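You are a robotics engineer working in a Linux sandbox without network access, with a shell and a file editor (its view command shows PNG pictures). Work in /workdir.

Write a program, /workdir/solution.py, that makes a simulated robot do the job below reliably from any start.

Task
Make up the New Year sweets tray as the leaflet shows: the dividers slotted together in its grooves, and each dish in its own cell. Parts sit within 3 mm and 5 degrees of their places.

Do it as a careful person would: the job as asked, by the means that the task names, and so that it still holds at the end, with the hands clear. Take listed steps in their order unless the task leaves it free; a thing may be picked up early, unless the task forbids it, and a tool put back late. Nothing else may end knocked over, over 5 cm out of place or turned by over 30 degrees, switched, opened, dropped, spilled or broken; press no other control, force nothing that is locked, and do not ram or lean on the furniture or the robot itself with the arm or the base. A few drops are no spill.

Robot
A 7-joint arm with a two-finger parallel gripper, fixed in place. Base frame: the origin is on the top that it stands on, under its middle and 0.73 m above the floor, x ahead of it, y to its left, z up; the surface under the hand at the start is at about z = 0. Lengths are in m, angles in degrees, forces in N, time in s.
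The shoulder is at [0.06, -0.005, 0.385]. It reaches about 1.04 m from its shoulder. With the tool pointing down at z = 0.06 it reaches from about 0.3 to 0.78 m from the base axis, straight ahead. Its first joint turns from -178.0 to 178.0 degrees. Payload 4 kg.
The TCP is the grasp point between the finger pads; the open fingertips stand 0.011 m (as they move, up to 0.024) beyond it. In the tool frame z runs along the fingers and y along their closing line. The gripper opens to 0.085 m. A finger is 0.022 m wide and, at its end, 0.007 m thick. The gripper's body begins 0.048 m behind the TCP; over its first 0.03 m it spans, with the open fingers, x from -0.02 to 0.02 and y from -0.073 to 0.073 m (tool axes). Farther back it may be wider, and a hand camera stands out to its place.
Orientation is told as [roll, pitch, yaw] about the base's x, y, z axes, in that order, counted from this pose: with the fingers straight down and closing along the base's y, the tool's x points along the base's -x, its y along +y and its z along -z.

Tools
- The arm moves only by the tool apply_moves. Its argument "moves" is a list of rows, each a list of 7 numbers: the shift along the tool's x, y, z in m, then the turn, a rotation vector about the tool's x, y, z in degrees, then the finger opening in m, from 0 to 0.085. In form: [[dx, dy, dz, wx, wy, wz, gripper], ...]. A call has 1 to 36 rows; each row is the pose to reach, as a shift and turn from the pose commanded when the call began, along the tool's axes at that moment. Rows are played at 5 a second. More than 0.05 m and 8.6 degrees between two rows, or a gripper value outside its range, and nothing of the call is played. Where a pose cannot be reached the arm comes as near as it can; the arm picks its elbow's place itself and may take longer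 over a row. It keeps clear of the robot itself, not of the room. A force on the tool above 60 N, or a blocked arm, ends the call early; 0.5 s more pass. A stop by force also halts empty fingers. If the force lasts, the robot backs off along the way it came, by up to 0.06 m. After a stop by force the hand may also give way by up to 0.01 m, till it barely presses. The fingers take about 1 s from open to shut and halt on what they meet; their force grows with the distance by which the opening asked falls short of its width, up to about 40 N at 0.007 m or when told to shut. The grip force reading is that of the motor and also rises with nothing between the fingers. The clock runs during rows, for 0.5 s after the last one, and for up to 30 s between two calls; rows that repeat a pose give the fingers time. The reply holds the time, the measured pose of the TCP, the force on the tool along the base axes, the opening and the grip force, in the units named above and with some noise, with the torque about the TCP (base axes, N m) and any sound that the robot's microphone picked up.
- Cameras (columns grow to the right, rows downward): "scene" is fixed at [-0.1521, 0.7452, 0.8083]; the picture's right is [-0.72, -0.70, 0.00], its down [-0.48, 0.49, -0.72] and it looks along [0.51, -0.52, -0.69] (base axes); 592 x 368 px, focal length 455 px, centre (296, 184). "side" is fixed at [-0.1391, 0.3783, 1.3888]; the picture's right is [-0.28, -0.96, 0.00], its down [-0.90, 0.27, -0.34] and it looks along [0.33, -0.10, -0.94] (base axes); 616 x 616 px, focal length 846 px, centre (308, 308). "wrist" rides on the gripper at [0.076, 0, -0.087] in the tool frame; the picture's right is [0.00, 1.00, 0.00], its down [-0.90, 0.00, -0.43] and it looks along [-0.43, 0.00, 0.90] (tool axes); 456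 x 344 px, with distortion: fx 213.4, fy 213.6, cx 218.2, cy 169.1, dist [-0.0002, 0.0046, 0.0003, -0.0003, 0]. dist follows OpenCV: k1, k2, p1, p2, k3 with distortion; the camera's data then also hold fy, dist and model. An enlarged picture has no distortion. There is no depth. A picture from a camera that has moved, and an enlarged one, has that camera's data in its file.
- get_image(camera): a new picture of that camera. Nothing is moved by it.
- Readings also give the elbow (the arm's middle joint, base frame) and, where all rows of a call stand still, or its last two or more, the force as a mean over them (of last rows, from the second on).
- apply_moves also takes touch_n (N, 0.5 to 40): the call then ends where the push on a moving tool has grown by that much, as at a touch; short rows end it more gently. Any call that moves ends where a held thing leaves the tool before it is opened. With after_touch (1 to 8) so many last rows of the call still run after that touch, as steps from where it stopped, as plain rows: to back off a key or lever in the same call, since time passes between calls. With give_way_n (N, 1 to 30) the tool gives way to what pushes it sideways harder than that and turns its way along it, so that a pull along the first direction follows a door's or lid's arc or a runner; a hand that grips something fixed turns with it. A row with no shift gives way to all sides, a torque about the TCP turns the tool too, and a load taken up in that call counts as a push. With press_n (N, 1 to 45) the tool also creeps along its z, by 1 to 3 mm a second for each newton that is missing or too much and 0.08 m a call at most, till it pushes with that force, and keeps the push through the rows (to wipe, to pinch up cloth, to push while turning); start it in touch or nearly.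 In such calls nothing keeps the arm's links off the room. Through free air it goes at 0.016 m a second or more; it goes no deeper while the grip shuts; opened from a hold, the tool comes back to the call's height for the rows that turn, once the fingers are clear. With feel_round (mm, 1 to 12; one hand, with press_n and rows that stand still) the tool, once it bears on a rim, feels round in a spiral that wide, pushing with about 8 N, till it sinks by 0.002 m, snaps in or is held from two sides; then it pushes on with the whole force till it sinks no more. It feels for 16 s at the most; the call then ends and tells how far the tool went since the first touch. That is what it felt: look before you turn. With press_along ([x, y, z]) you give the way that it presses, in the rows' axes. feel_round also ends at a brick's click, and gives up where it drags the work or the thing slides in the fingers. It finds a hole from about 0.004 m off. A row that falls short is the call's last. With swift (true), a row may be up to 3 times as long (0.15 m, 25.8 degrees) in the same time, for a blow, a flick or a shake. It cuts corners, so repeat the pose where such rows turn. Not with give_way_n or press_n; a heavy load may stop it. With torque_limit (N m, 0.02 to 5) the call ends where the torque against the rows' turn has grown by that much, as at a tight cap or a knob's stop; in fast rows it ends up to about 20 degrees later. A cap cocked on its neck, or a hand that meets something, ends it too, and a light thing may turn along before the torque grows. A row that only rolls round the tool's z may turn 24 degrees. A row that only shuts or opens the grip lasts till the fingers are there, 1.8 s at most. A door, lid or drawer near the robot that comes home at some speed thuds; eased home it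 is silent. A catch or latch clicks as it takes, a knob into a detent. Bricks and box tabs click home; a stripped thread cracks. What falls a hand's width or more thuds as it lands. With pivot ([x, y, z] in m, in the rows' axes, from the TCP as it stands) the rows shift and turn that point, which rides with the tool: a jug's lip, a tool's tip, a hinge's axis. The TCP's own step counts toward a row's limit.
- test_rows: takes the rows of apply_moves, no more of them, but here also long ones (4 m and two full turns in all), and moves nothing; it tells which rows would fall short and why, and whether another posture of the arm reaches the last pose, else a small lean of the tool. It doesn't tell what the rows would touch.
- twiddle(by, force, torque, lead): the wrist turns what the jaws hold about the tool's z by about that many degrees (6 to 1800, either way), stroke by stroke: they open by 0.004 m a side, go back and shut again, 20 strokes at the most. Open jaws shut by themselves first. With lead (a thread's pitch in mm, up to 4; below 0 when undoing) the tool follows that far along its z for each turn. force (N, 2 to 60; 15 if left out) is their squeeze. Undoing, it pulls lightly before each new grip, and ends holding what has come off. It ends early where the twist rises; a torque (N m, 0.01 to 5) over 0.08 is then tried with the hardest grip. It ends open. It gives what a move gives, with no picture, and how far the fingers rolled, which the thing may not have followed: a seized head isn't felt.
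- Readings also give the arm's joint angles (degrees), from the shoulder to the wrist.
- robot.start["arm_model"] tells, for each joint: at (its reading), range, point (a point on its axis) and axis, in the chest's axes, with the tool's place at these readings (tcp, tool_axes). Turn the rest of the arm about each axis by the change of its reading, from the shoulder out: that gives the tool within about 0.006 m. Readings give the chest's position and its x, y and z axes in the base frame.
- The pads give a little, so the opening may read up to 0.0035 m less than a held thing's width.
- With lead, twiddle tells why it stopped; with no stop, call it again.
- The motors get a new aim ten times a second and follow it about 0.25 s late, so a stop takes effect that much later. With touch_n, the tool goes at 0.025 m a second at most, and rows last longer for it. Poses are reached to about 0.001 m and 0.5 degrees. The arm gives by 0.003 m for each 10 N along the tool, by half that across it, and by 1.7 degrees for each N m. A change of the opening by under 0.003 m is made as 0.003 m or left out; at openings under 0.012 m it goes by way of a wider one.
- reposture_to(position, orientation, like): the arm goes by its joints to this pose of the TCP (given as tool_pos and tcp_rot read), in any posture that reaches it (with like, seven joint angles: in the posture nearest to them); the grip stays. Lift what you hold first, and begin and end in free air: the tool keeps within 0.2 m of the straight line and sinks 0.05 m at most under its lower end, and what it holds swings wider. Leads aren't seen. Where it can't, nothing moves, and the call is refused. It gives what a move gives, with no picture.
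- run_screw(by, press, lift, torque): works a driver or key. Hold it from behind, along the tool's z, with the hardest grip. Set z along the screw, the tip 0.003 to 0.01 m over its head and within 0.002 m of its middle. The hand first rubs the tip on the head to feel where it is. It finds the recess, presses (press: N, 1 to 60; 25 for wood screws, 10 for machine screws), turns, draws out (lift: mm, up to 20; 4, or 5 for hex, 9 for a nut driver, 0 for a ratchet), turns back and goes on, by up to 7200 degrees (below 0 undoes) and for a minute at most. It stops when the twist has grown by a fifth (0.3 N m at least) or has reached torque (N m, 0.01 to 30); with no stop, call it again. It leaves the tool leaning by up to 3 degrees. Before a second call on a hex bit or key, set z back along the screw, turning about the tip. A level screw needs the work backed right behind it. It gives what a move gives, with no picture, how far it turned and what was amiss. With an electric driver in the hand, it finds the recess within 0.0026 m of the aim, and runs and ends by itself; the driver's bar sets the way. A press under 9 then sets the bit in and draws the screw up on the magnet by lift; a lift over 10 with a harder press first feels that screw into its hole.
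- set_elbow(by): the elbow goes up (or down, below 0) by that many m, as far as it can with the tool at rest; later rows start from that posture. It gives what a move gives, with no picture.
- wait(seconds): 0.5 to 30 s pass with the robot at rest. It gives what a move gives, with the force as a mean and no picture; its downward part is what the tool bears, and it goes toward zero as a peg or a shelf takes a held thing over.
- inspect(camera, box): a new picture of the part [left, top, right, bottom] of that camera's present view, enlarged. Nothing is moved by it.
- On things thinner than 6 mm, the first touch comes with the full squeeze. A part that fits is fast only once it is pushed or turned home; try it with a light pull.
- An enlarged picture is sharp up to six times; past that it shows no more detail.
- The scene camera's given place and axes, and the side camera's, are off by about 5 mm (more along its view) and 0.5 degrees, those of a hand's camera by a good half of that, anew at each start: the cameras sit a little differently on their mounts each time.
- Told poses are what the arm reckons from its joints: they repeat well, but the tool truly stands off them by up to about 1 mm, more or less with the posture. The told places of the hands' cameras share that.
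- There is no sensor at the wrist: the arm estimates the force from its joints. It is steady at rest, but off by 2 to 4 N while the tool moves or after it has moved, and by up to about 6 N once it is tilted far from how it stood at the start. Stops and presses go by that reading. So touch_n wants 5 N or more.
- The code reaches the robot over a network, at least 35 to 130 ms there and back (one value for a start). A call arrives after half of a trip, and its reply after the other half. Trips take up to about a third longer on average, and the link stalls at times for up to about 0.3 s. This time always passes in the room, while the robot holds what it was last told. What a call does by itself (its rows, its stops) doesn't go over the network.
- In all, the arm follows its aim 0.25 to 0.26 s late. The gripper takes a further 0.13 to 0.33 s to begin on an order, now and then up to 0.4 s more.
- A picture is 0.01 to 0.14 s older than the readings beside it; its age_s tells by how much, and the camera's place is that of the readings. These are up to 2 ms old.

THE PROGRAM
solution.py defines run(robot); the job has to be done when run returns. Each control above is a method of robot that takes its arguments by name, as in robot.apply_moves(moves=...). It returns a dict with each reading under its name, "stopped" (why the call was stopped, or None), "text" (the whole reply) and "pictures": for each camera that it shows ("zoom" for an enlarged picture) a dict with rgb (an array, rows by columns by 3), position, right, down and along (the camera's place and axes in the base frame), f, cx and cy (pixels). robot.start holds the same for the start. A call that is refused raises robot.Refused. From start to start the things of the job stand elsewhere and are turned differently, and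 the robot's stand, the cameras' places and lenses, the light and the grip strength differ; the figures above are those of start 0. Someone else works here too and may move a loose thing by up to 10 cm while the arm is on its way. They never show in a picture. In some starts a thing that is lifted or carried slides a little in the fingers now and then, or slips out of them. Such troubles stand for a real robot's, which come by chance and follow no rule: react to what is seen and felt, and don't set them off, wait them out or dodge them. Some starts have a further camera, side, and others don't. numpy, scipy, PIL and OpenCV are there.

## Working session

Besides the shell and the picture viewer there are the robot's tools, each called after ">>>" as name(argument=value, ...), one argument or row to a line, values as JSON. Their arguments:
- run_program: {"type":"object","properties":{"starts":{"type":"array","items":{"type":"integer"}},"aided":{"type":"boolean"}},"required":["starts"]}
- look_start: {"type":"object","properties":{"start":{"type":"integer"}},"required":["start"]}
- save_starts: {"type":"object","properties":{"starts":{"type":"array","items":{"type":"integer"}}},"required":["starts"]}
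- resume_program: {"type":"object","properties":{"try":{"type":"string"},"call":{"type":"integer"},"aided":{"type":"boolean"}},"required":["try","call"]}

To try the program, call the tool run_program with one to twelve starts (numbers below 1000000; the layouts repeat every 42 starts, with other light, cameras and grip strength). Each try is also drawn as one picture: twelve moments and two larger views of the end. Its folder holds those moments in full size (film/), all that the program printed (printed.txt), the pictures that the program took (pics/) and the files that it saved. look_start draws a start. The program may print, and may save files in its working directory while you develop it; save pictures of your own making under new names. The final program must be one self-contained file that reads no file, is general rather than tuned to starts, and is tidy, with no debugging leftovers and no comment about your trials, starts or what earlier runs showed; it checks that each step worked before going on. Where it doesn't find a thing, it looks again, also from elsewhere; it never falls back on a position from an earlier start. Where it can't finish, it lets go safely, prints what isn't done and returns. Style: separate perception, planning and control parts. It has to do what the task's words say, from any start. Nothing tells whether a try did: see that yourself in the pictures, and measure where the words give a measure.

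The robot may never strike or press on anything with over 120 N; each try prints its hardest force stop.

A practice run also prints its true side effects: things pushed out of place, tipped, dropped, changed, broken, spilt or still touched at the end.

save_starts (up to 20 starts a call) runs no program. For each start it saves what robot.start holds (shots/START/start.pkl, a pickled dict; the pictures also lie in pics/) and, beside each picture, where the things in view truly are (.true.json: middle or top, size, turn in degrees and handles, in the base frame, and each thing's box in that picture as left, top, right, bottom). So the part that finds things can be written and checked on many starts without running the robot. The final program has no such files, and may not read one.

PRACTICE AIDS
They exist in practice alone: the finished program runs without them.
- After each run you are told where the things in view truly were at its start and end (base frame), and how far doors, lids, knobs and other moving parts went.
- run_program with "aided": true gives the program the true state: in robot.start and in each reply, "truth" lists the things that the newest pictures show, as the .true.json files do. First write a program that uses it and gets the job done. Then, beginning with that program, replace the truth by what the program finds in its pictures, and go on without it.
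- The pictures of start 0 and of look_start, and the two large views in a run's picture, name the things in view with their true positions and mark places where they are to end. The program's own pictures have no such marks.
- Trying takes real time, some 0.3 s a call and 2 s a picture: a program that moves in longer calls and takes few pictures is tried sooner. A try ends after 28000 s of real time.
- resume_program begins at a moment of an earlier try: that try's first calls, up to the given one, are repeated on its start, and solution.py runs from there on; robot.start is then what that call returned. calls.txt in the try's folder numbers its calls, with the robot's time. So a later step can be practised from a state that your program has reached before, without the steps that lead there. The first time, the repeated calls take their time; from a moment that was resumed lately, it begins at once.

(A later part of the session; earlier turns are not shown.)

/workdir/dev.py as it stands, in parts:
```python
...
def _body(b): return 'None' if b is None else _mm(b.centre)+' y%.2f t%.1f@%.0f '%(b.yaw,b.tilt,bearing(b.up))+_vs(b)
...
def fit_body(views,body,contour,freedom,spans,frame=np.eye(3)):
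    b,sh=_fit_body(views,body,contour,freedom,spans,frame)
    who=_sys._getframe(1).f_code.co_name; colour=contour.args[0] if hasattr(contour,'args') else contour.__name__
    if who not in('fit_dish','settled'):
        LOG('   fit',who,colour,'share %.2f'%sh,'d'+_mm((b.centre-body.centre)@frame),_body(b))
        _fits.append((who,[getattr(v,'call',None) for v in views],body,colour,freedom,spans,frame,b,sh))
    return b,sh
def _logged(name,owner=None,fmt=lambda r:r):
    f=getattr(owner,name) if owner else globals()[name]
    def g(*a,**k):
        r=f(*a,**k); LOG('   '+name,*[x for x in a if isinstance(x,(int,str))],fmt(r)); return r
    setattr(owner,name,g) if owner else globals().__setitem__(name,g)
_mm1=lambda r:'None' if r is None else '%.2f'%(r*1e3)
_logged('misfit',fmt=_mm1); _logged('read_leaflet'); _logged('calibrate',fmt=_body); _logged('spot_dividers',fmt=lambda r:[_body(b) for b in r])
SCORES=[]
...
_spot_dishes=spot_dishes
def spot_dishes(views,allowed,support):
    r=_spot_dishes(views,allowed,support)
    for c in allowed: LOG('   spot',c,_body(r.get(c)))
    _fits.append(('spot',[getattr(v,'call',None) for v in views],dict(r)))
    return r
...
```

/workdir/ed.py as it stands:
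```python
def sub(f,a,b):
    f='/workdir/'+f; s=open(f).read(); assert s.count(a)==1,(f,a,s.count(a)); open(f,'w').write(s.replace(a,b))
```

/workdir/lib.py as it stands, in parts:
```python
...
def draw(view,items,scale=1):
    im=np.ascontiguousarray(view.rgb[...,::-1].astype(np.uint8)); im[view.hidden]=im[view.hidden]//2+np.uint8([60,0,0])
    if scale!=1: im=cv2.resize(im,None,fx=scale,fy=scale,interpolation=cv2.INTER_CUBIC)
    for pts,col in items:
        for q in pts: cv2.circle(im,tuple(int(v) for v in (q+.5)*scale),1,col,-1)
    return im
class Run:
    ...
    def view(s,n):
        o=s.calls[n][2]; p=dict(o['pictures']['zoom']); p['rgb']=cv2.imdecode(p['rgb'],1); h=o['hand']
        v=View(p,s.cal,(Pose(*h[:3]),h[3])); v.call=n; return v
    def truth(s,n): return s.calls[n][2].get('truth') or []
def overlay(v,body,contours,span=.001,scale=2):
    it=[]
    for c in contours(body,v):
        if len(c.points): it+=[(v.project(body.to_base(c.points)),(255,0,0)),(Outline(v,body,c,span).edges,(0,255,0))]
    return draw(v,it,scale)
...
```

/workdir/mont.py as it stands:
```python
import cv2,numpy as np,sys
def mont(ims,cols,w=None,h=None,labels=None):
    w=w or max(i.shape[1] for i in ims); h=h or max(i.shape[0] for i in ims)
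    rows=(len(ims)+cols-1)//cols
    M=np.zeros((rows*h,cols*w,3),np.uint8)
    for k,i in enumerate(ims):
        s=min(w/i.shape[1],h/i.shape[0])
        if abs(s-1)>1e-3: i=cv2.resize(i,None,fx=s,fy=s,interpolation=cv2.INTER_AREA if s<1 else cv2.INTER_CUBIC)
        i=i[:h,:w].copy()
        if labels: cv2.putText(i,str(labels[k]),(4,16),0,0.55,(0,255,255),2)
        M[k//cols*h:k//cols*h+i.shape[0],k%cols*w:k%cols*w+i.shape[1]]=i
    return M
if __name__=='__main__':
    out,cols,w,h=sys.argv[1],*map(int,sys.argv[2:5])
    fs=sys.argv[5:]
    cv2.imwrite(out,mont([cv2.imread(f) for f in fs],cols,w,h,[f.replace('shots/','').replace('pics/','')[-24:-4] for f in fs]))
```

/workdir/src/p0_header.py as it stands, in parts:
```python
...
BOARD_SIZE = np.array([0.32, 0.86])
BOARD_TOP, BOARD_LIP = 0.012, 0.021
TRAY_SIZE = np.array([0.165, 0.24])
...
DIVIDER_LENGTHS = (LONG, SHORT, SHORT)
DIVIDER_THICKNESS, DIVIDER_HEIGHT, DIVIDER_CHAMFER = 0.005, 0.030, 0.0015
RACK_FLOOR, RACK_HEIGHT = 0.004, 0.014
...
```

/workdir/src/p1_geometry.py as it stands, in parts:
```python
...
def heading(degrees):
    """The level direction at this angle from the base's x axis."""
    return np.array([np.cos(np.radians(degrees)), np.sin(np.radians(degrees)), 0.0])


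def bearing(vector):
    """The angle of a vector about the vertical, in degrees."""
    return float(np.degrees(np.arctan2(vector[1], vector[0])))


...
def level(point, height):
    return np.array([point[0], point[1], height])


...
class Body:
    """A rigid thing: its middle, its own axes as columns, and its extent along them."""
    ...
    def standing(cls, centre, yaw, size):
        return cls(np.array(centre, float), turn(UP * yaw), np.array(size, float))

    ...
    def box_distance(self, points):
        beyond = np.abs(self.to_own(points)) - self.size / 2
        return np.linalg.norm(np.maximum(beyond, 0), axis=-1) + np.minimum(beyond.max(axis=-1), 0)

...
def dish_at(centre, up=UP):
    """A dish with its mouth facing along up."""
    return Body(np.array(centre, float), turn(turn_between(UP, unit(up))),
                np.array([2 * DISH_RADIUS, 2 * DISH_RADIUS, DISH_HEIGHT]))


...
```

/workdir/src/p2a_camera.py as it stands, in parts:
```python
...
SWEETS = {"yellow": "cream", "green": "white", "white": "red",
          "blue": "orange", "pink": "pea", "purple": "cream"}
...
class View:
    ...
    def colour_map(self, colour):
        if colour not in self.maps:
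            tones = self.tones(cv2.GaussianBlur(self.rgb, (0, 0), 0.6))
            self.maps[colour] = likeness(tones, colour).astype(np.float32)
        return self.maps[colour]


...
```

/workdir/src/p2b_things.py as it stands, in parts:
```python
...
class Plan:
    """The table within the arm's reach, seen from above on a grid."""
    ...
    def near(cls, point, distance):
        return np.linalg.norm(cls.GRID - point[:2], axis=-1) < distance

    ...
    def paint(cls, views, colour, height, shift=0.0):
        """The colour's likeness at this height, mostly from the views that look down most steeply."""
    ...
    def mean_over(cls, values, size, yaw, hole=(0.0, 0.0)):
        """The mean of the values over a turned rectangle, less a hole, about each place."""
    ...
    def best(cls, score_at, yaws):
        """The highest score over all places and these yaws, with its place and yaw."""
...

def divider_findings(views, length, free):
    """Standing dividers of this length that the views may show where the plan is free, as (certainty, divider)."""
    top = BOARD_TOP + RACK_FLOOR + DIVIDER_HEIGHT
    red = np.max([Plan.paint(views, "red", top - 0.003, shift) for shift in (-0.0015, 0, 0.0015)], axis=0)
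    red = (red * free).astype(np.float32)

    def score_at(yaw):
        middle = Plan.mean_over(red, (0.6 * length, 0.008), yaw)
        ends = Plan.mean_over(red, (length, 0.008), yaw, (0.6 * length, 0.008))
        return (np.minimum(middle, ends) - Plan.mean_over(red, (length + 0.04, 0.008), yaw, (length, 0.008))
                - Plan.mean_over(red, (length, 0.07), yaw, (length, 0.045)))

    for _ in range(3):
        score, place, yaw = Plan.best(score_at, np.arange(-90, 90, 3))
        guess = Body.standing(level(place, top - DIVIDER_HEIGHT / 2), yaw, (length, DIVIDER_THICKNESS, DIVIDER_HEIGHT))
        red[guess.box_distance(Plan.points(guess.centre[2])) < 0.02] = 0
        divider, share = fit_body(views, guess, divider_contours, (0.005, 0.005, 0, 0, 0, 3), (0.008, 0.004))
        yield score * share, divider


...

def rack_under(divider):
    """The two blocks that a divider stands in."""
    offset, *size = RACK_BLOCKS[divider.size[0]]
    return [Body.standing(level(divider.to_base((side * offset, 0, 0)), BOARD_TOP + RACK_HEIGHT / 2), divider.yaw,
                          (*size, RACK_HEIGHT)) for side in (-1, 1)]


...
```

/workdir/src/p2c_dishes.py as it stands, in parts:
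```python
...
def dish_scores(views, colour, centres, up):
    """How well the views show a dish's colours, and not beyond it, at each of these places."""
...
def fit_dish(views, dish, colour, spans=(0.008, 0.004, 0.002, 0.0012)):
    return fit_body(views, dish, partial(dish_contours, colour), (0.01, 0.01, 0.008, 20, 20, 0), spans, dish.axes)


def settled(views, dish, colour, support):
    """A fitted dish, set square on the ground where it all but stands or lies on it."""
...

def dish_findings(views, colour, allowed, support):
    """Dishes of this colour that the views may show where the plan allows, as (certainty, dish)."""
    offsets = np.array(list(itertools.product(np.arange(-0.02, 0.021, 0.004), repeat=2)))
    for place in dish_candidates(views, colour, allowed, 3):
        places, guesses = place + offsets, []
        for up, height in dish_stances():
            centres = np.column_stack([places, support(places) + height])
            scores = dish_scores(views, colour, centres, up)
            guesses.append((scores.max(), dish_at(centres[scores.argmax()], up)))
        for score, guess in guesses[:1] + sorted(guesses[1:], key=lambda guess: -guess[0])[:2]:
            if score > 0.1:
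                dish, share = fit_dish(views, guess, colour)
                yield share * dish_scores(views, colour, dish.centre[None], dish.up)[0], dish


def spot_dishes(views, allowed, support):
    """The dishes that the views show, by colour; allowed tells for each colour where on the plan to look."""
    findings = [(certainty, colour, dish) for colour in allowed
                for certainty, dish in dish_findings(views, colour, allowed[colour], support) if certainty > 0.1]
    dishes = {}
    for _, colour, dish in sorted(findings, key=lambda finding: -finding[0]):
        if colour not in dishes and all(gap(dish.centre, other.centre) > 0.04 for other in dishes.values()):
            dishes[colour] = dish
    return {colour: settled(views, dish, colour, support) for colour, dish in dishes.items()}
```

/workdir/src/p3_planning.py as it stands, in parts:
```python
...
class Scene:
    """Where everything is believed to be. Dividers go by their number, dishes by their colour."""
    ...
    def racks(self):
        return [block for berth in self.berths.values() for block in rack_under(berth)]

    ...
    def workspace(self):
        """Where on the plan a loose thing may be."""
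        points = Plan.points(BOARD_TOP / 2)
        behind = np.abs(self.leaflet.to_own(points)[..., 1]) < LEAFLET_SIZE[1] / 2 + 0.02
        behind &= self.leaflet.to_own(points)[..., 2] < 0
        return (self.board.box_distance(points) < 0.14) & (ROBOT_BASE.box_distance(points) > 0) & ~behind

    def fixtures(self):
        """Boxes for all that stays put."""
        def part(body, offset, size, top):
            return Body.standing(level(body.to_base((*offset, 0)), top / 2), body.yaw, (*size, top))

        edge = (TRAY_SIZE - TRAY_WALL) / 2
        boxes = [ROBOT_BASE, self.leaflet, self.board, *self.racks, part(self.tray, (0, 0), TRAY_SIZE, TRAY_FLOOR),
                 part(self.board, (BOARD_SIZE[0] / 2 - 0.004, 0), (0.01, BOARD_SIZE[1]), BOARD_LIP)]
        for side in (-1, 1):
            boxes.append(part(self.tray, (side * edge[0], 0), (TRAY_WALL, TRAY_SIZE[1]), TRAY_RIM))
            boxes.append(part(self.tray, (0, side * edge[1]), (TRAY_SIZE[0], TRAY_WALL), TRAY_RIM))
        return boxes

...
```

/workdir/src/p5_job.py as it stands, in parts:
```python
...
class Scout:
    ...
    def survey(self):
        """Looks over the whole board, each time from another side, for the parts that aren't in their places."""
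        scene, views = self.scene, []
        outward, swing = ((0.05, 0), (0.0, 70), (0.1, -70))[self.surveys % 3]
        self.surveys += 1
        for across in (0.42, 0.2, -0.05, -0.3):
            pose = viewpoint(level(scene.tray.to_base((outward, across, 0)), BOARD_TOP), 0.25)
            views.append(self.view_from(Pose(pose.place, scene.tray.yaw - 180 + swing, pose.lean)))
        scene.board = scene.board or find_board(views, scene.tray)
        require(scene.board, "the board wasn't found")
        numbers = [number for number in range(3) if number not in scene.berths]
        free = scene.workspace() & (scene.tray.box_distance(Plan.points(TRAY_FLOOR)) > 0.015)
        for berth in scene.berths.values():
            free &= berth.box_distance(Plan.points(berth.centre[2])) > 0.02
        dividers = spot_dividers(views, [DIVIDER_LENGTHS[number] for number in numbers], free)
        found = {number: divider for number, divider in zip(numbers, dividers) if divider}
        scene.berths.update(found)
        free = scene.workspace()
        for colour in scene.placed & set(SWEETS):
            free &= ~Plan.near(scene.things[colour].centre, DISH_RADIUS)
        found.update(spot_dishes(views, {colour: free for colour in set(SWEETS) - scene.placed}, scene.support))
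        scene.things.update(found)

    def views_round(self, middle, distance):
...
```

```bash
cd /workdir && for r in 0 23 11; do grep -m1 -A22 ">> survey" runs/020_start$r/log.txt | grep -v insp | cut -c1-260; echo; done; cat > t29.py <<'EOF'
from lib import *
r=Run('020_start0')
ns=[f[1] for f in r.fits if f[0]=='spot'][0]; print(ns)
cv2.imwrite('v/a.png',mont([draw(r.view(n),[]) for n in ns],2))
EOF
python3 t29.py
```

```text
>> survey
#14 t33 n21 [373.4 416.8 250.3] [5.9,4.3,-128.3] F[1,1,1] w85.2/0  
#15 t35 n10 [363.5 564.6 262.4] [-0.3,0.1,-179.8] F[0,0,0] w85.2/0  
#17 t38 n9 [363.9 344.8 262.4] [-0.3,0.1,-179.7] F[-1,0,0] w85.2/0  
#19 t41 n11 [364.9 94.8 262.4] [-0.3,0.1,-179.7] F[0,2,1] w85.2/0  
#21 t44 n11 [365.7 -155.1 263.1] [0.2,0.0,-179.7] F[-1,2,0] w85.2/0  
   fit find_board <lambda> share 0.76 d[2.2 4.1 0.0] [326.2 144.1 6.0] y0.03 t0.0@0 err[1.2 -0.9 -7.0] true y-90 t0
   fit divider_findings divider_contours share 0.76 d[1.7 0.9 0.0] [441.7 144.9 31.0] y-89.99 t0.0@0 err[1.7 -0.1 0.0] true y-90 t0
   fit divider_findings divider_contours share 0.17 d[-4.2 0.1 0.0] [507.8 60.1 31.0] y88.84 t0.0@0 err[67.8 -84.9 0.0] true y-90 t0
   fit divider_findings divider_contours share 0.65 d[-0.0 3.8 0.0] [332.0 -76.2 31.0] y0.31 t0.0@0 err[-108.0 -221.2 0.0] true y-90 t0
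   fit divider_findings divider_contours share 1.00 d[0.4 0.0 0.0] [372.4 -76.0 31.0] y0.30 t0.0@0 err[2.4 -1.0 0.0] true y0 t0
   fit divider_findings divider_contours share 0.37 d[-0.8 0.0 0.0] [507.2 20.0 31.0] y88.88 t0.0@0 err[137.2 95.0 0.0] true y0 t0
   fit divider_findings divider_contours share 0.66 d[-2.3 -0.5 0.0] [441.7 107.5 31.0] y89.96 t0.0@0 err[71.7 182.5 0.0] true y0 t0
   spot_dividers ['[441.7 144.9 31.0] y-89.99 t0.0@0 err[1.7 -0.1 0.0] true y-90 t0', '[372.4 -76.0 31.0] y0.30 t0.0@0 err[2.4 -1.0 0.0] true y0 t0', '[507.2 20.0 31.0] y88.88 t0.0@0 err[137.2 95.0 0.0] true y0 t0']
   spot green [357.4 -190.8 34.0] y0.00 t0.0@0 err[1.4 -0.8 0.0] true y-56 t0
   spot white [303.5 368.4 34.0] y0.00 t0.0@0 err[-0.5 0.4 0.0] true y-36 t0
   spot blue [305.8 464.4 33.6] y1.07 t15.7@-50 err[-0.2 1.4 -0.4] true y161 t0
   spot purple [313.9 565.1 34.0] y0.00 t0.0@0 err[-1.1 2.1 0.0] true y-163 t0
   spot yellow [399.3 599.7 26.6] y0.39 t23.0@93 err[0.3 0.7 -0.4] true y-175 t18

>> survey
#14 t36 n21 [372.6 417.0 249.3] [5.6,4.2,-128.3] F[2,0,1] w85.3/0  
#15 t38 n10 [362.9 564.9 261.2] [0.2,0.1,-179.7] F[1,1,0] w85.3/0  
#17 t41 n9 [363.4 345.1 261.5] [0.1,0.1,-179.7] F[1,0,1] w85.3/0  
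#19 t44 n11 [364.1 95.0 261.5] [0.2,0.1,-179.7] F[0,1,1] w85.3/0  
#21 t47 n11 [364.5 -155.2 261.2] [0.0,0.1,179.9] F[0,2,2] w85.3/0  
   fit find_board <lambda> share 0.91 d[-1.6 0.5 0.0] [326.4 144.5 6.0] y0.03 t0.0@0 err[1.4 -0.5 -7.0] true y-90 t0
   fit divider_findings divider_contours share 0.99 d[1.4 0.9 0.0] [441.4 144.9 31.0] y-90.01 t0.0@0 err[1.4 -0.1 0.0] true y-90 t0
   fit divider_findings divider_contours share 0.59 d[-0.0 0.6 0.0] [332.0 -75.4 31.0] y0.15 t0.0@0 err[-108.0 -220.4 0.0] true y-90 t0
   fit divider_findings divider_contours share 0.08 d[-0.3 0.0 0.0] [503.7 -28.0 31.0] y-89.54 t0.0@0 err[63.7 -173.0 0.0] true y-90 t0
   fit divider_findings divider_contours share 0.30 d[-1.6 0.0 0.0] [502.4 20.0 31.0] y-90.32 t0.0@0 err[132.4 95.0 0.0] true y0 t0
   fit divider_findings divider_contours share 0.91 d[0.5 0.7 0.0] [372.5 -75.3 31.0] y0.16 t0.0@0 err[2.5 -0.3 0.0] true y0 t0
   fit divider_findings divider_contours share 0.97 d[-2.6 -1.7 0.0] [441.4 182.3 31.0] y-90.01 t0.0@0 err[71.4 257.3 0.0] true y0 t0
   spot_dividers ['[441.4 144.9 31.0] y-90.01 t0.0@0 err[1.4 -0.1 0.0] true y-90 t0', '[372.5 -75.3 31.0] y0.16 t0.0@0 err[2.5 -0.3 0.0] true y0 t0', '[502.4 20.0 31.0] y-90.32 t0.0@0 err[132.4 95.0 0.0] true y0 t0']
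   spot yellow [329.1 529.0 34.8] y-0.15 t9.8@11 err[2.1 -0.0 0.8] true y-65 t0
   spot white [340.4 339.4 34.0] y0.00 t0.0@0 err[0.4 -0.6 0.0] true y-90 t0
   spot pink [431.5 339.2 34.0] y0.00 t0.0@0 err[1.5 -0.8 0.0] true y-90 t0
   spot purple [341.0 432.9 35.8] y1.33 t18.4@-58 err[1.0 2.9 1.8] true y-90 t0
   spot blue [449.3 504.8 34.0] y0.00 t0.0@0 err[2.3 -0.2 0.0] true y50 t0

>> survey
#13 t31 n21 [373.7 466.1 249.9] [5.8,4.4,-128.4] F[3,0,0] w85.3/0  
#14 t34 n10 [363.8 613.9 261.5] [0.1,0.2,179.8] F[1,-1,0] w85.3/0  
#16 t37 n9 [364.0 394.3 261.9] [0.0,0.1,179.9] F[3,2,1] w85.3/0  
#18 t40 n11 [363.4 144.0 261.6] [0.0,0.1,179.9] F[4,1,-2] w85.3/0  
#20 t43 n11 [363.8 -106.1 261.5] [-0.1,0.1,179.9] F[4,1,0] w85.3/0  
   fit find_board <lambda> share 0.93 d[1.9 2.2 0.0] [325.9 194.2 6.0] y-0.03 t0.0@0 err[0.9 -0.8 -7.0] true y-90 t0
   fit divider_findings divider_contours share 0.97 d[1.1 -1.3 0.0] [441.1 194.7 31.0] y-90.00 t0.0@0 err[1.1 -0.3 0.0] true y-90 t0
   fit divider_findings divider_contours share 0.66 d[1.8 -1.5 0.0] [333.8 -25.5 31.0] y0.08 t0.0@0 err[-106.2 -220.5 0.0] true y-90 t0
   fit divider_findings divider_contours share 0.00 d[0.0 0.0 0.0] [504.0 28.0 31.0] y-90.00 t0.0@0 err[64.0 -167.0 0.0] true y-90 t0
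   fit divider_findings divider_contours share 0.96 d[-0.6 -1.5 0.0] [371.4 -25.5 31.0] y0.07 t0.0@0 err[1.4 -0.5 0.0] true y0 t0
   fit divider_findings divider_contours share 0.00 d[0.0 0.0 0.0] [504.0 68.0 31.0] y-90.00 t0.0@0 err[134.0 93.0 0.0] true y0 t0
   fit divider_findings divider_contours share 0.91 d[1.1 3.1 0.0] [441.1 235.1 31.0] y90.06 t0.0@0 err[71.1 260.1 0.0] true y0 t0
   spot_dividers ['[441.1 194.7 31.0] y-90.00 t0.0@0 err[1.1 -0.3 0.0] true y-90 t0', '[371.4 -25.5 31.0] y0.07 t0.0@0 err[1.4 -0.5 0.0] true y0 t0', 'None']
   spot white [316.1 408.5 40.8] y0.08 t15.8@-2 err[-2.9 -0.5 6.8] true y1 t0
   spot pink [420.0 372.0 34.0] y0.00 t0.0@0 err[0.0 -2.0 0.0] true y-77 t0
   spot purple [316.8 554.2 34.0] y0.00 t0.0@0 err[1.8 -0.8 0.0] true y84 t0
   spot yellow [449.4 469.1 34.0] y0.00 t0.0@0 err[1.4 0.1 0.0] true y-90 t0
   spot green [378.6 -219.5 35.4] y-0.45 t27.4@61 err[-3.4 -8.5 1.4] true y71 t0

[16, 18, 20, 22]
```

View /workdir/v/a.png

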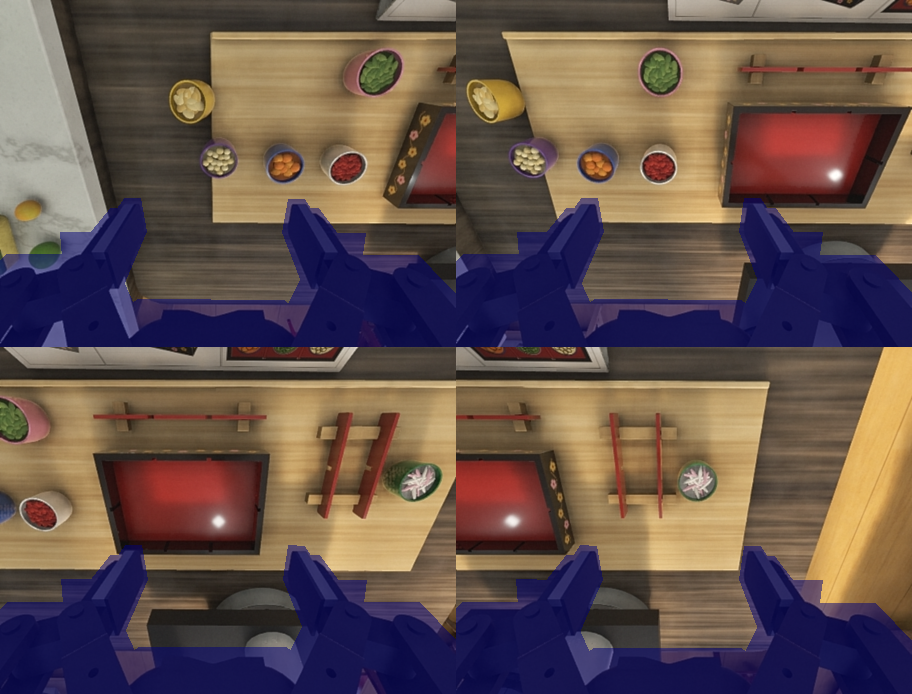

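```bash
cd /workdir && cat > t29.py <<'EOF'
from lib import *
ims=[]
for name in ('020_start0','020_start23','020_start11'):
    r=Run(name)
    ns=[f[1] for f in r.fits if f[0]=='spot'][0]
    views=[r.view(n) for n in ns]
    red = np.max([Plan.paint(views, "red", .043, shift) for shift in (-0.0015, 0, 0.0015)], axis=0)
    ims.append(cv2.cvtColor(cv2.resize((red[50:140,90:230][::-1,::-1]*255).astype(np.uint8),None,fx=3,fy=3,interpolation=0),8))
    v=views[3]; ims.append(cv2.resize(draw(v,[])[40:200,100:300],(420,270),interpolation=cv2.INTER_CUBIC))
    ims.append(cv2.cvtColor(cv2.resize((v.colour_map('red')[40:200,100:300]*255).astype(np.uint8),(420,270),interpolation=0),8))
cv2.imwrite('v/a.png',mont(ims,3))
EOF
python3 t29.py
```

```text
(no output)
```

View /workdir/v/a.png

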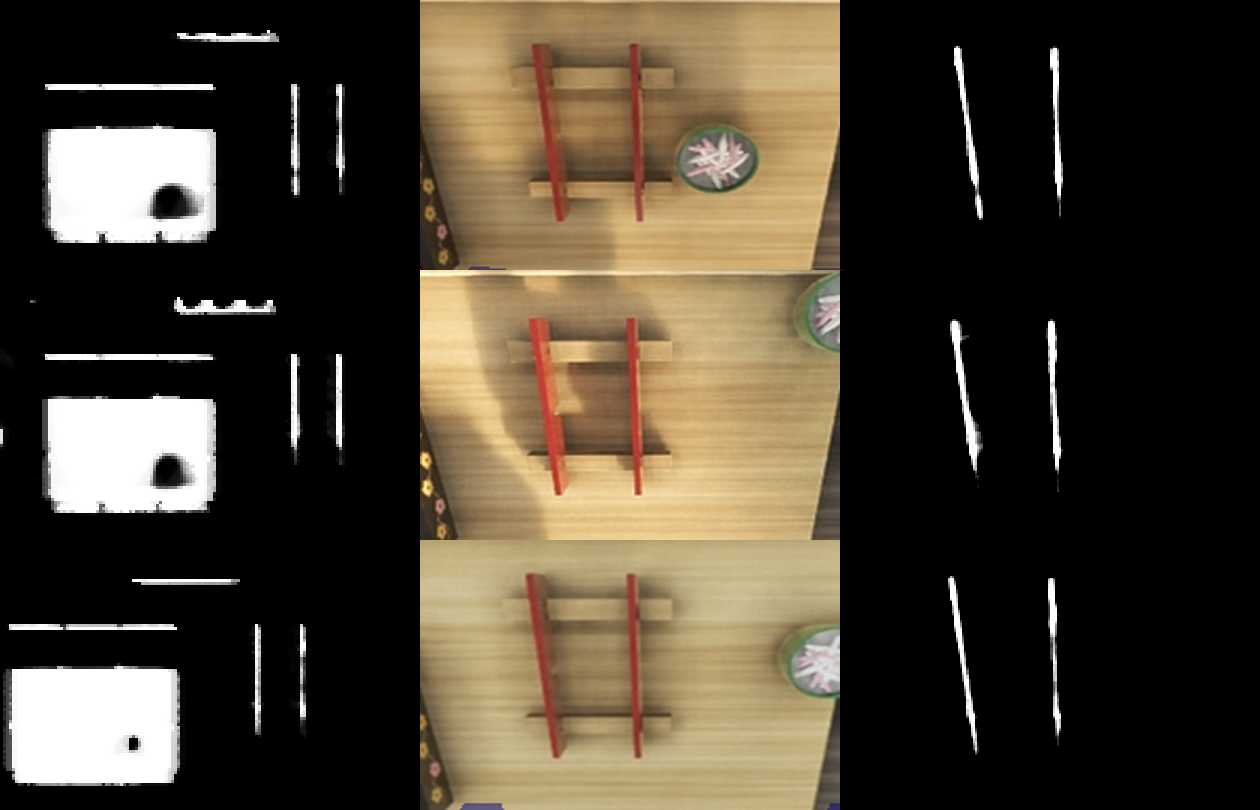

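```bash
cd /workdir && python3 - <<'EOF'
from ed import sub
s=open('src/p2b_things.py').read()
i=s.index('def divider_findings'); j=s.index('def rack_under')
s=s[:i]+'''def spot_divider(views, length, free):
    """The likeliest standing divider of this length where the plan is free; None where there is none."""
    top = BOARD_TOP + RACK_FLOOR + DIVIDER_HEIGHT
    red = np.max([Plan.paint(views, "red", top - 0.003, shift) for shift in (-0.0015, 0, 0.0015)], axis=0)
    red = (red * free).astype(np.float32)

    def score_at(yaw):
        middle = Plan.mean_over(red, (0.6 * length, 0.008), yaw)
        ends = Plan.mean_over(red, (length, 0.008), yaw, (0.6 * length, 0.008))
        return (np.minimum(middle, ends) - Plan.mean_over(red, (length + 0.04, 0.008), yaw, (length, 0.008))
                - Plan.mean_over(red, (length, 0.07), yaw, (length, 0.045)))

    findings = []
    for _ in range(3):
        score, place, yaw = Plan.best(score_at, np.arange(-90, 90, 3))
        guess = Body.standing(level(place, top - DIVIDER_HEIGHT / 2), yaw, (length, DIVIDER_THICKNESS, DIVIDER_HEIGHT))
        red[guess.box_distance(Plan.points(guess.centre[2])) < 0.02] = 0
        divider, share = fit_body(views, guess, divider_contours, (0.005, 0.005, 0, 0, 0, 3), (0.008, 0.004))
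        findings.append((score * share, divider))
    certainty, divider = max(findings, key=lambda finding: finding[0])
    return divider if certainty > 0.15 else None


'''+s[j:]
open('src/p2b_things.py','w').write(s)
s=open('src/p5_job.py').read()
i=s.index('        numbers = [number for number in range(3)'); j=s.index('        free = scene.workspace()\n        for colour')
s=s[:i]+'''        for number in range(len(scene.berths), len(DIVIDER_LENGTHS)):
            divider = spot_divider(views, DIVIDER_LENGTHS[number], scene.bare_board())
            if not divider:
                break
            scene.berths[number] = scene.things[number] = divider
'''+s[j:]
s=s.replace('''        found.update(spot_dishes(views, {colour: free for colour in set(SWEETS) - scene.placed}, scene.support))
        scene.things.update(found)
''','''        scene.things.update(spot_dishes(views, dict.fromkeys(set(SWEETS) - scene.placed, free), scene.support))
''')
open('src/p5_job.py','w').write(s)
sub('src/p3_planning.py','''    def fixtures(self):''','''    def bare_board(self):
        """Where on the plan the board is clear of the tray and the known racks."""
        points = Plan.points(BOARD_TOP + RACK_HEIGHT)
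        room = np.min([body.box_distance(points) for body in (self.tray, *self.berths.values())], axis=0)
        return (self.board.box_distance(Plan.points(BOARD_TOP / 2)) < 0) & (room > 0.015)

    def fixtures(self):''')
sub('dev.py',"_logged('spot_dividers',fmt=lambda r:[_body(b) for b in r])","_logged('spot_divider',fmt=_body)")
EOF
./lg.sh 020_start13 "#23[0-3] " 52 200; echo; ./lg.sh 020_start24 "#14[5-7] " 40 200
```

```text
#230 t430 n8T [397.4 569.8 60.5] [0.1,0.0,-120.1] F[2,-2,1] w70.6/0  
#231 t432 n3 [397.5 569.7 60.8] [0.1,0.0,-120.1] F[2,-2,1] w55.8/28  
#232 t433 n5 [397.8 569.6 110.4] [0.1,0.0,-120.1] F[1,-1,-1] w55.8/28  yello[398,571,84]y-26
#233 t435 n11 [380.2 479.0 132.8] [0.0,0.3,-125.2] F[1,-1,0] w46.4/0 row 4: the held thing left the tool;  yello[384,603,40]y14t89
!! SETBACK it slipped out of the fingers
>> recover
#234 t436 n5 [380.3 478.8 168.1] [0.0,0.3,-125.2] F[2,-1,1] w46.4/0  
>> advance yellow
>> locate yellow
#235 t441 n15 [380.2 479.4 219.4] [0.1,0.1,-45.3] F[1,0,0] w85.0/0  
#236 insp  
#237 insp  
#238 t446 n21 [380.0 479.7 219.8] [0.1,0.1,164.6] F[0,-1,1] w85.0/0  
#239 t448 n6 [380.1 480.1 219.6] [-0.1,0.1,135.1] F[2,-1,0] w85.0/0  
#240 insp  
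#241 insp  
   spot yellow None
>> survey
#242 t452 n19 [307.3 648.5 261.4] [0.1,3.9,-110.4] F[1,-2,0] w85.0/0  
#243 insp  
#244 t455 n9 [313.0 444.1 261.9] [0.0,-0.1,-109.9] F[0,0,-1] w85.0/0  
#245 insp  
#246 t458 n11 [312.0 194.2 261.7] [0.0,0.0,-110.2] F[2,0,1] w85.0/0  
#247 insp  
#248 t461 n11 [311.7 -55.0 262.0] [0.0,0.0,-110.3] F[1,-1,0] w85.0/0  
#249 insp  
   spot_dividers []
   spot green [311.7 -135.8 34.0] y0.00 t0.0@0 err[-1.3 -3.8 0.0] true y-10 t0
   spot blue [397.9 696.0 34.0] y0.38 t15.0@101 err[-1.1 0.0 6.0] true y149 t20
   spot white [338.9 438.1 34.0] y0.00 t0.0@0 err[-1.1 -1.9 0.0] true y-90 t0
   spot purple [315.6 541.5 34.0] y0.00 t0.0@0 err[-0.4 -0.5 0.0] true y176 t0
   spot yellow [380.8 599.5 30.4] y-176.60 t100.4@7 err[-3.2 -3.5 -9.6] true y14 t89
   spot pink [432.9 432.8 35.9] y4.52 t26.5@118 err[2.9 -7.2 1.9] true y-90 t0
>> locate yellow
#250 t472 n21 [379.7 600.0 143.9] [-0.1,0.0,-45.0] F[-1,-1,0] w85.0/0  
#251 insp  
#252 insp  
#253 t478 n24 [380.5 599.6 144.6] [-0.2,-0.1,167.0] F[1,-2,2] w85.0/0  
#254 t480 n7 [380.0 599.4 143.9] [0.1,-0.1,134.9] F[1,-1,0] w85.0/0  
#255 insp  
#256 insp  
   spot yellow [384.3 604.2 40.0] y-81.42 t90.0@-171 err[0.3 1.2 0.0] true y14 t89
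   offset yellow 293.58
>> move yellow
>> choose_move yellow
#257 test every row is in reach 
>> pick yellow
#258 t487 n23 [364.4 601.0 109.9] [19.3,2.2,-95.1] F[2,-1,1] w70.6/0  
#259 t492 n20 [350.6 603.0 76.7] [-7.1,-34.7,12.8] F[5,0,0] w70.6/0  
#260 insp  
   fit pick yellow share 0.18 d[8.4 0.8 0.0] [392.7 605.0 40.0] y-81.42 t90.0@-171 err[8.7 2.0 0.0] true y14 t89
!! SETBACK it isn't where it was
>> recover

#145 t262 n8T [217.0 552.3 59.8] [0.1,-0.1,-105.1] F[-1,0,2] w70.4/0  
#146 t264 n3 [216.9 552.3 59.9] [0.1,-0.1,-105.1] F[-1,0,3] w55.6/31  
#147 t265 n5 [217.0 552.5 109.5] [0.1,-0.1,-105.1] F[0,-1,0] w46.4/0 row 5: the held thing left the tool;  yello[193,589,40]y-148t88
!! SETBACK it slipped out of the fingers
>> recover
#148 t267 n5 [216.8 552.4 145.1] [0.1,-0.1,-105.1] F[-1,-2,0] w46.4/0  yello[193,590,40]y-147t89
>> advance yellow
>> locate yellow
#149 t271 n12 [217.6 552.8 197.2] [0.2,0.0,-44.9] F[-1,-1,-1] w85.2/0  
#150 insp  
#151 insp  
#152 t276 n24 [216.6 553.2 196.6] [0.1,0.0,167.2] F[0,-1,0] w85.2/0  
#153 t278 n7 [217.0 553.0 197.3] [-0.1,-0.2,135.5] F[0,0,0] w85.2/0  
#154 insp  
#155 insp  
   spot yellow [193.9 591.8 40.0] y-59.67 t90.0@-150 err[0.9 1.8 0.0] true y-147 t89
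   offset yellow 238.55
>> move yellow
>> choose_move yellow
#156 test every row is in reach 
>> pick yellow
#157 t286 n23 [151.7 567.7 66.7] [3.6,54.9,-146.9] F[-1,-3,1] w70.4/0  
#158 insp  
   fit pick yellow share 0.24 d[-0.7 -0.3 0.0] [193.2 591.5 40.0] y-59.67 t90.0@-150 err[0.2 1.5 0.0] true y-147 t89
!! SETBACK it isn't where it was
>> recover
#159 t288 n5 [126.8 554.4 86.8] [3.5,54.9,-147.0] F[0,-4,-1] w70.4/0  
>> advance yellow
>> locate yellow
#160 t293 n23 [193.8 591.6 153.3] [0.1,0.0,135.3] F[-1,-1,0] w85.2/0  
#161 insp  
#162 insp  
#163 t298 n21 [194.6 592.5 154.1] [0.1,-0.1,-74.8] F[0,0,1] w85.2/0  
#164 t300 n6 [193.6 592.0 153.8] [0.2,0.0,-44.8] F[0,0,2] w85.2/0  
#165 insp  
#166 insp  
   spot yellow [195.3 593.1 40.0] y-57.95 t90.0@-148 err[2.3 3.1 0.0] true y-147 t89
   offset yellow 237.74
>> move yellow
>> choose_move yellow
#167 test every row is in reach 
```

```bash
cd /workdir && cat > t30.py <<'EOF'
from lib import *
ims=[]
for name in ('020_start13','020_start24'):
    r=Run(name)
    F=[f for f in r.fits if f[0]=='pick' and f[3]=='yellow' and f[-1]<.4]
    for f in F[:2]:
        v=r.view(f[1][0]); ims.append(overlay(v,f[2],partial(dish_contours,'yellow'),.004,1))
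    ims.append(cv2.cvtColor((v.colour_map('yellow')*255).astype(np.uint8),8))
cv2.imwrite('v/a.png',mont(ims,3))
EOF
python3 t30.py
```

```text
(no output)
```

View /workdir/v/a.png

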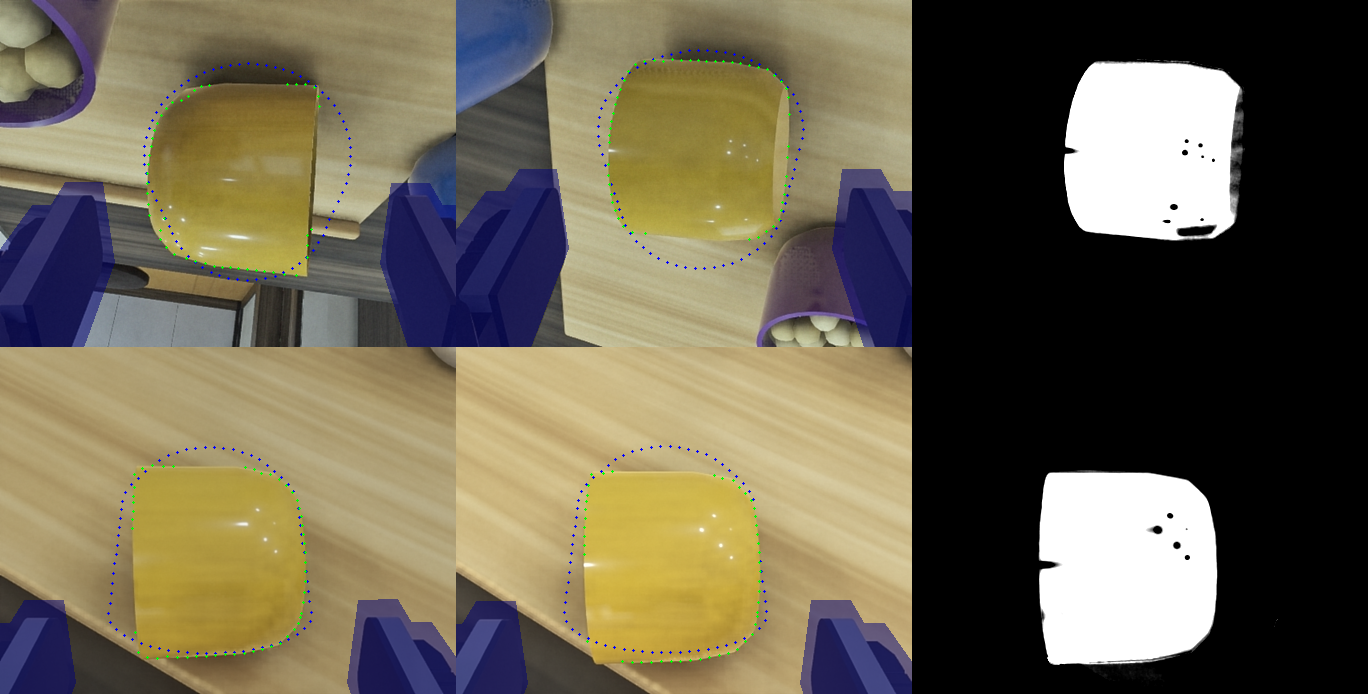

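```bash
cd /workdir && cat > t31.py <<'EOF'
from lib import *
ims=[]
for name,ns in (('020_start13',(252,256)),('020_start24',(151,155))):
    r=Run(name)
    f=[f for f in r.fits if f[0]=='spot' and tuple(f[1])==ns][0]; d=f[2]['yellow']
    views=[r.view(n) for n in ns]
    for v in views: ims.append(overlay(v,d,partial(dish_contours,'yellow'),.002,1))
    sup=lambda p:np.full(np.shape(p)[:-1],.012)
    for c,x in dish_findings(views,'yellow',Plan.near(d.centre,.03),sup): print(name,'%.2f'%c,x.centre*1e3,x.tilt,bearing(x.up))
    for a in range(0,360,30):
        g=dish_at(d.centre,heading(a)); s0=dish_scores(views,'yellow',g.centre[None],g.up)[0]
        x,sh=fit_dish(views,g,'yellow'); print(a,'%.2f -> sh%.2f sc%.2f'%(s0,sh,dish_scores(views,'yellow',x.centre[None],x.up)[0]),x.centre*1e3,'%.0f %.0f'%(x.tilt,bearing(x.up)))
cv2.imwrite('v/a.png',mont(ims,2))
EOF
python3 t31.py
```

```text
020_start13 0.21 [383.57 604.78  31.99] 9.401051601308271 -97.53823296573448
020_start13 0.26 [381.69 602.63  46.17] 76.86160417977382 5.784542748071673
020_start13 0.28 [384.33 604.46  40.53] 98.79668396421705 -170.6570475942978
020_start13 0.21 [383.57 604.78  31.99] 9.401051601308271 -97.53823296573448
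020_start13 0.26 [381.69 602.63  46.17] 76.86160417977382 5.784542748071673
020_start13 0.28 [384.33 604.46  40.53] 98.79668396421705 -170.6570475942978
0 0.92 -> sh0.30 sc0.88 [381.62 602.61  46.16] 77 6
30 0.93 -> sh0.39 sc0.90 [381.07 602.5   46.03] 99 16
60 0.80 -> sh0.17 sc0.86 [385.2 604.2  40.3] 88 68
90 0.92 -> sh0.76 sc0.94 [382.79 601.94  39.43] 90 104
120 0.91 -> sh0.76 sc0.93 [382.78 601.94  39.39] 90 104
150 0.86 -> sh0.17 sc0.90 [381.49 600.23  36.56] 92 146
180 0.98 -> sh0.32 sc0.86 [384.65 605.44  37.66] 96 -171
210 0.98 -> sh0.33 sc0.92 [382.3  602.38  45.79] 81 -164
240 0.93 -> sh0.14 sc0.88 [381.24 600.59  45.48] 87 -121
270 0.91 -> sh0.47 sc0.84 [382.15 604.5   41.13] 86 -75
300 0.86 -> sh0.48 sc0.86 [382.2  604.49  41.01] 86 -75
330 0.85 -> sh0.17 sc0.83 [383.83 605.4   38.09] 83 -27
020_start24 0.16 [192.5  590.44  37.49] 7.755295830540606 138.70566322436562
020_start24 0.28 [191.33 590.66  48.  ] 73.8045270149351 -140.18905595433083
020_start24 0.26 [192.85 591.36  48.46] 84.09781843373614 25.82632511969746
0 0.76 -> sh0.22 sc0.75 [194.62 590.89  49.67] 82 19
30 0.85 -> sh0.29 sc0.85 [188.83 589.63  46.01] 98 30
60 0.79 -> sh0.41 sc0.87 [190.59 589.    46.01] 104 41
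90 0.82 -> sh0.75 sc0.88 [192.78 589.3   40.55] 89 122
120 0.85 -> sh0.79 sc0.88 [192.8  589.42  40.3 ] 88 124
150 0.76 -> sh0.78 sc0.88 [192.79 589.4   40.32] 88 124
180 0.86 -> sh0.17 sc0.88 [192.91 589.17  43.7 ] 84 -167
210 0.88 -> sh0.36 sc0.88 [194.7  592.17  45.31] 99 -152
240 0.87 -> sh0.21 sc0.85 [191.48 589.65  49.14] 77 -132
270 0.78 -> sh0.47 sc0.80 [191.81 590.81  43.37] 90 -56
300 0.78 -> sh0.46 sc0.80 [191.83 590.89  43.29] 90 -56
330 0.72 -> sh0.46 sc0.80 [191.86 590.89  43.32] 90 -56
```

View /workdir/v/a.png

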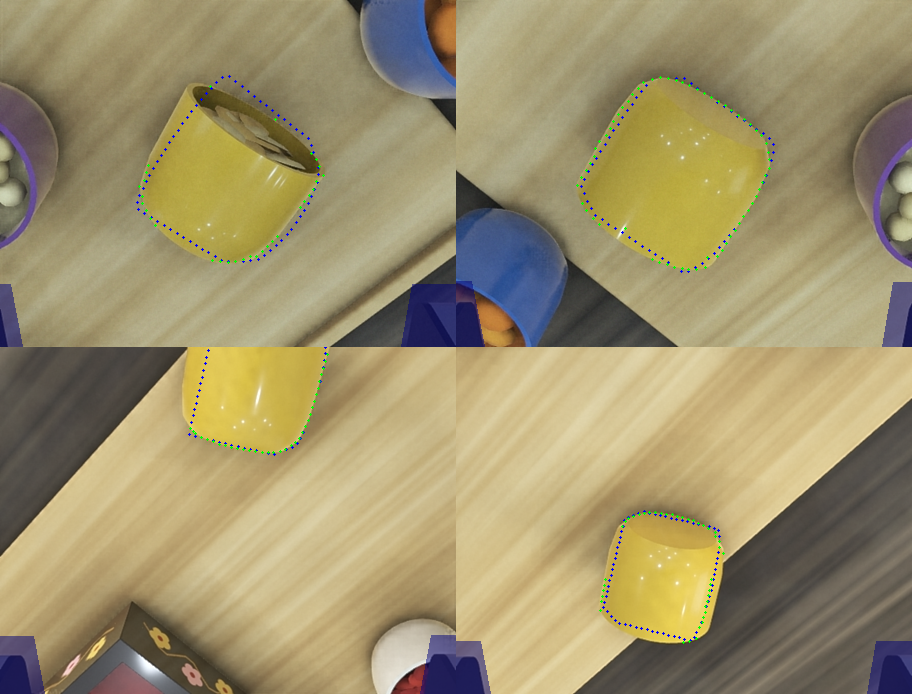

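```bash
cd /workdir && python3 - <<'EOF'
from ed import sub
D='src/p2c_dishes.py'
sub(D,'''def dish_findings(views, colour, allowed, support):
    """Dishes of this colour that the views may show where the plan allows, as (certainty, dish)."""''','''def dish_findings(views, colour, allowed, support, tries):
    """Dishes of this colour that the views may show where the plan allows, as (certainty, dish).

    At each place so many stances are tried at the most, the upright one first.
    """''')
sub(D,'''        for score, guess in guesses[:1] + sorted(guesses[1:], key=lambda guess: -guess[0])[:2]:
            if score > 0.1:
                dish, share = fit_dish(views, guess, colour)
                yield share * dish_scores(views, colour, dish.centre[None], dish.up)[0], dish
''','''        guesses[1:] = sorted(guesses[1:], key=lambda guess: -guess[0])
        for guess in [guess for score, guess in guesses[:tries] if score > 0.1]:
            dish, share = fit_dish(views, guess, colour)
            yield share * dish_scores(views, colour, dish.centre[None], dish.up)[0], dish
            if share > 0.8:
                break
''')
sub(D,'''def spot_dishes(views, allowed, support):''','''def spot_dishes(views, allowed, support, tries=None):''')
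sub(D,'''    findings = [(certainty, colour, dish) for colour in allowed
                for certainty, dish in dish_findings(views, colour, allowed[colour], support) if certainty > 0.1]
''','''    findings = [(certainty, colour, dish) for colour, plan in allowed.items()
                for certainty, dish in dish_findings(views, colour, plan, support, tries) if certainty > 0.1]
''')
sub('src/p5_job.py','''dict.fromkeys(set(SWEETS) - scene.placed, free), scene.support))''','''dict.fromkeys(set(SWEETS) - scene.placed, free), scene.support, tries=3))''')
sub('dev.py','''def spot_dishes(views,allowed,support):
    r=_spot_dishes(views,allowed,support)''','''def spot_dishes(views,allowed,support,tries=None):
    r=_spot_dishes(views,allowed,support,tries)''')
EOF
awk 'length>120' src/p*.py
cat > t32.py <<'EOF'
"""re-run all close dish spots of a run; print certainty, errors"""
from lib import *
import json
for d in sorted(glob.glob(f'runs/{sys.argv[1]}*')):
    r=Run(d.split('/')[-1]); out=[]; t0=time.time()
    T0={t['name']:t for n in range(30) for t in r.truth(n)}
    tray=Body.standing(T0['lacquer sweets tray']['centre'],0,(*TRAY_SIZE,.042)); board=Body.standing(level(tray.centre+(.012,0,0),.006),0,(*BOARD_SIZE,.012))
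    sc=Scene(tray,board)
    for f in r.fits:
        if f[0]=='spot' and len(f[1])==2 and f[2]:
            (c,old),=f[2].items(); views=[r.view(n) for n in f[1]]
            F=list(dish_findings(views,c,Plan.near(old.centre,.03),sc.support,None))
            cert,x=max(F,key=lambda f:f[0]); x=settled(views,x,c,sc.support)
            t=[t for n in f[1] for t in r.truth(n) if t['name'].startswith(c)]
            if not t: continue
            t=t[-1]; e=np.linalg.norm(x.centre-t['centre'])*1e3
            if cert<.6 or e>2 or abs(x.tilt-t['tilt'])>5 or len(F)>3: out.append('%s#%d c%.2f n%d e%.1f t%.0f/%d'%(c,f[1][0],cert,len(F),e,x.tilt,t['tilt']))
    print(r.name,'%.0fs'%(time.time()-t0),'; '.join(out))
EOF
python3 t32.py 020
```

```text
020_start0 0s 
020_start1 6s green#155 c0.60 n20 e0.8 t0/0; blue#207 c0.59 n1 e1.1 t0/0; pink#233 c0.50 n1 e1.4 t0/0; purple#259 c0.62 n5 e1.5 t0/0; pink#271 c0.53 n1 e1.5 t0/0
020_start10 5s pink#283 c0.43 n1 e1.2 t0/0; pink#323 c0.49 n1 e1.3 t0/0
020_start11 9s purple#297 c0.50 n60 e1.2 t90/89
020_start13 12s yellow#252 c0.71 n40 e1.5 t90/89; yellow#264 c0.74 n40 e1.5 t90/89; yellow#275 c0.73 n40 e1.5 t90/89; yellow#286 c0.63 n40 e1.4 t90/89; yellow#297 c0.78 n12 e1.4 t90/89
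020_start23 0s 
020_start24 5s yellow#151 c0.69 n20 e0.6 t90/89; yellow#162 c0.80 n6 e0.7 t90/89; yellow#175 c0.78 n4 e0.7 t90/89; yellow#188 c0.79 n6 e0.6 t90/89; yellow#201 c0.72 n20 e0.6 t90/89
020_start27 12s yellow#133 c0.56 n20 e1.2 t0/0; yellow#152 c0.58 n7 e1.2 t0/0; green#159 c0.66 n20 e1.5 t90/89; green#201 c0.55 n20 e1.6 t0/0; blue#253 c0.58 n1 e1.3 t0/0; pink#279 c0.44 n1 e0.9 t0/0; purple#286 c0.44 n20 e1.2 t0/0; purple#305 c0.52 n20 e1.1 t0/0; yellow#319 c0.55 n20 e1.5 t0/0; pink#320 c0.49 n1 e1.1 t0/0
020_start29 11s green#133 c0.75 n40 e2.2 t90/89; green#152 c0.60 n20 e1.2 t0/0; white#182 c0.56 n20 e1.5 t0/0; blue#228 c0.49 n20 e1.4 t0/0; pink#254 c0.53 n1 e2.1 t0/0; purple#261 c0.47 n20 e1.5 t0/0; pink#290 c0.53 n1 e2.5 t0/0; green#291 c0.76 n1 e2.2 t0/0; purple#295 c0.72 n1 e2.0 t0/0
020_start4 18s yellow#127 c0.60 n20 e0.8 t0/0; green#153 c0.52 n20 e0.7 t0/0; white#160 c0.54 n20 e0.5 t0/0; white#179 c0.48 n40 e1.0 t0/0; blue#186 c0.74 n60 e1.1 t90/89; blue#205 c0.49 n20 e1.6 t90/89; blue#225 c0.50 n20 e0.7 t0/0; blue#245 c0.58 n1 e0.5 t0/0; pink#271 c0.52 n20 e1.3 t0/0; purple#323 c0.60 n20 e1.1 t0/0; pink#337 c0.54 n1 e1.2 t0/0; white#338 c0.58 n2 e1.3 t0/0
```

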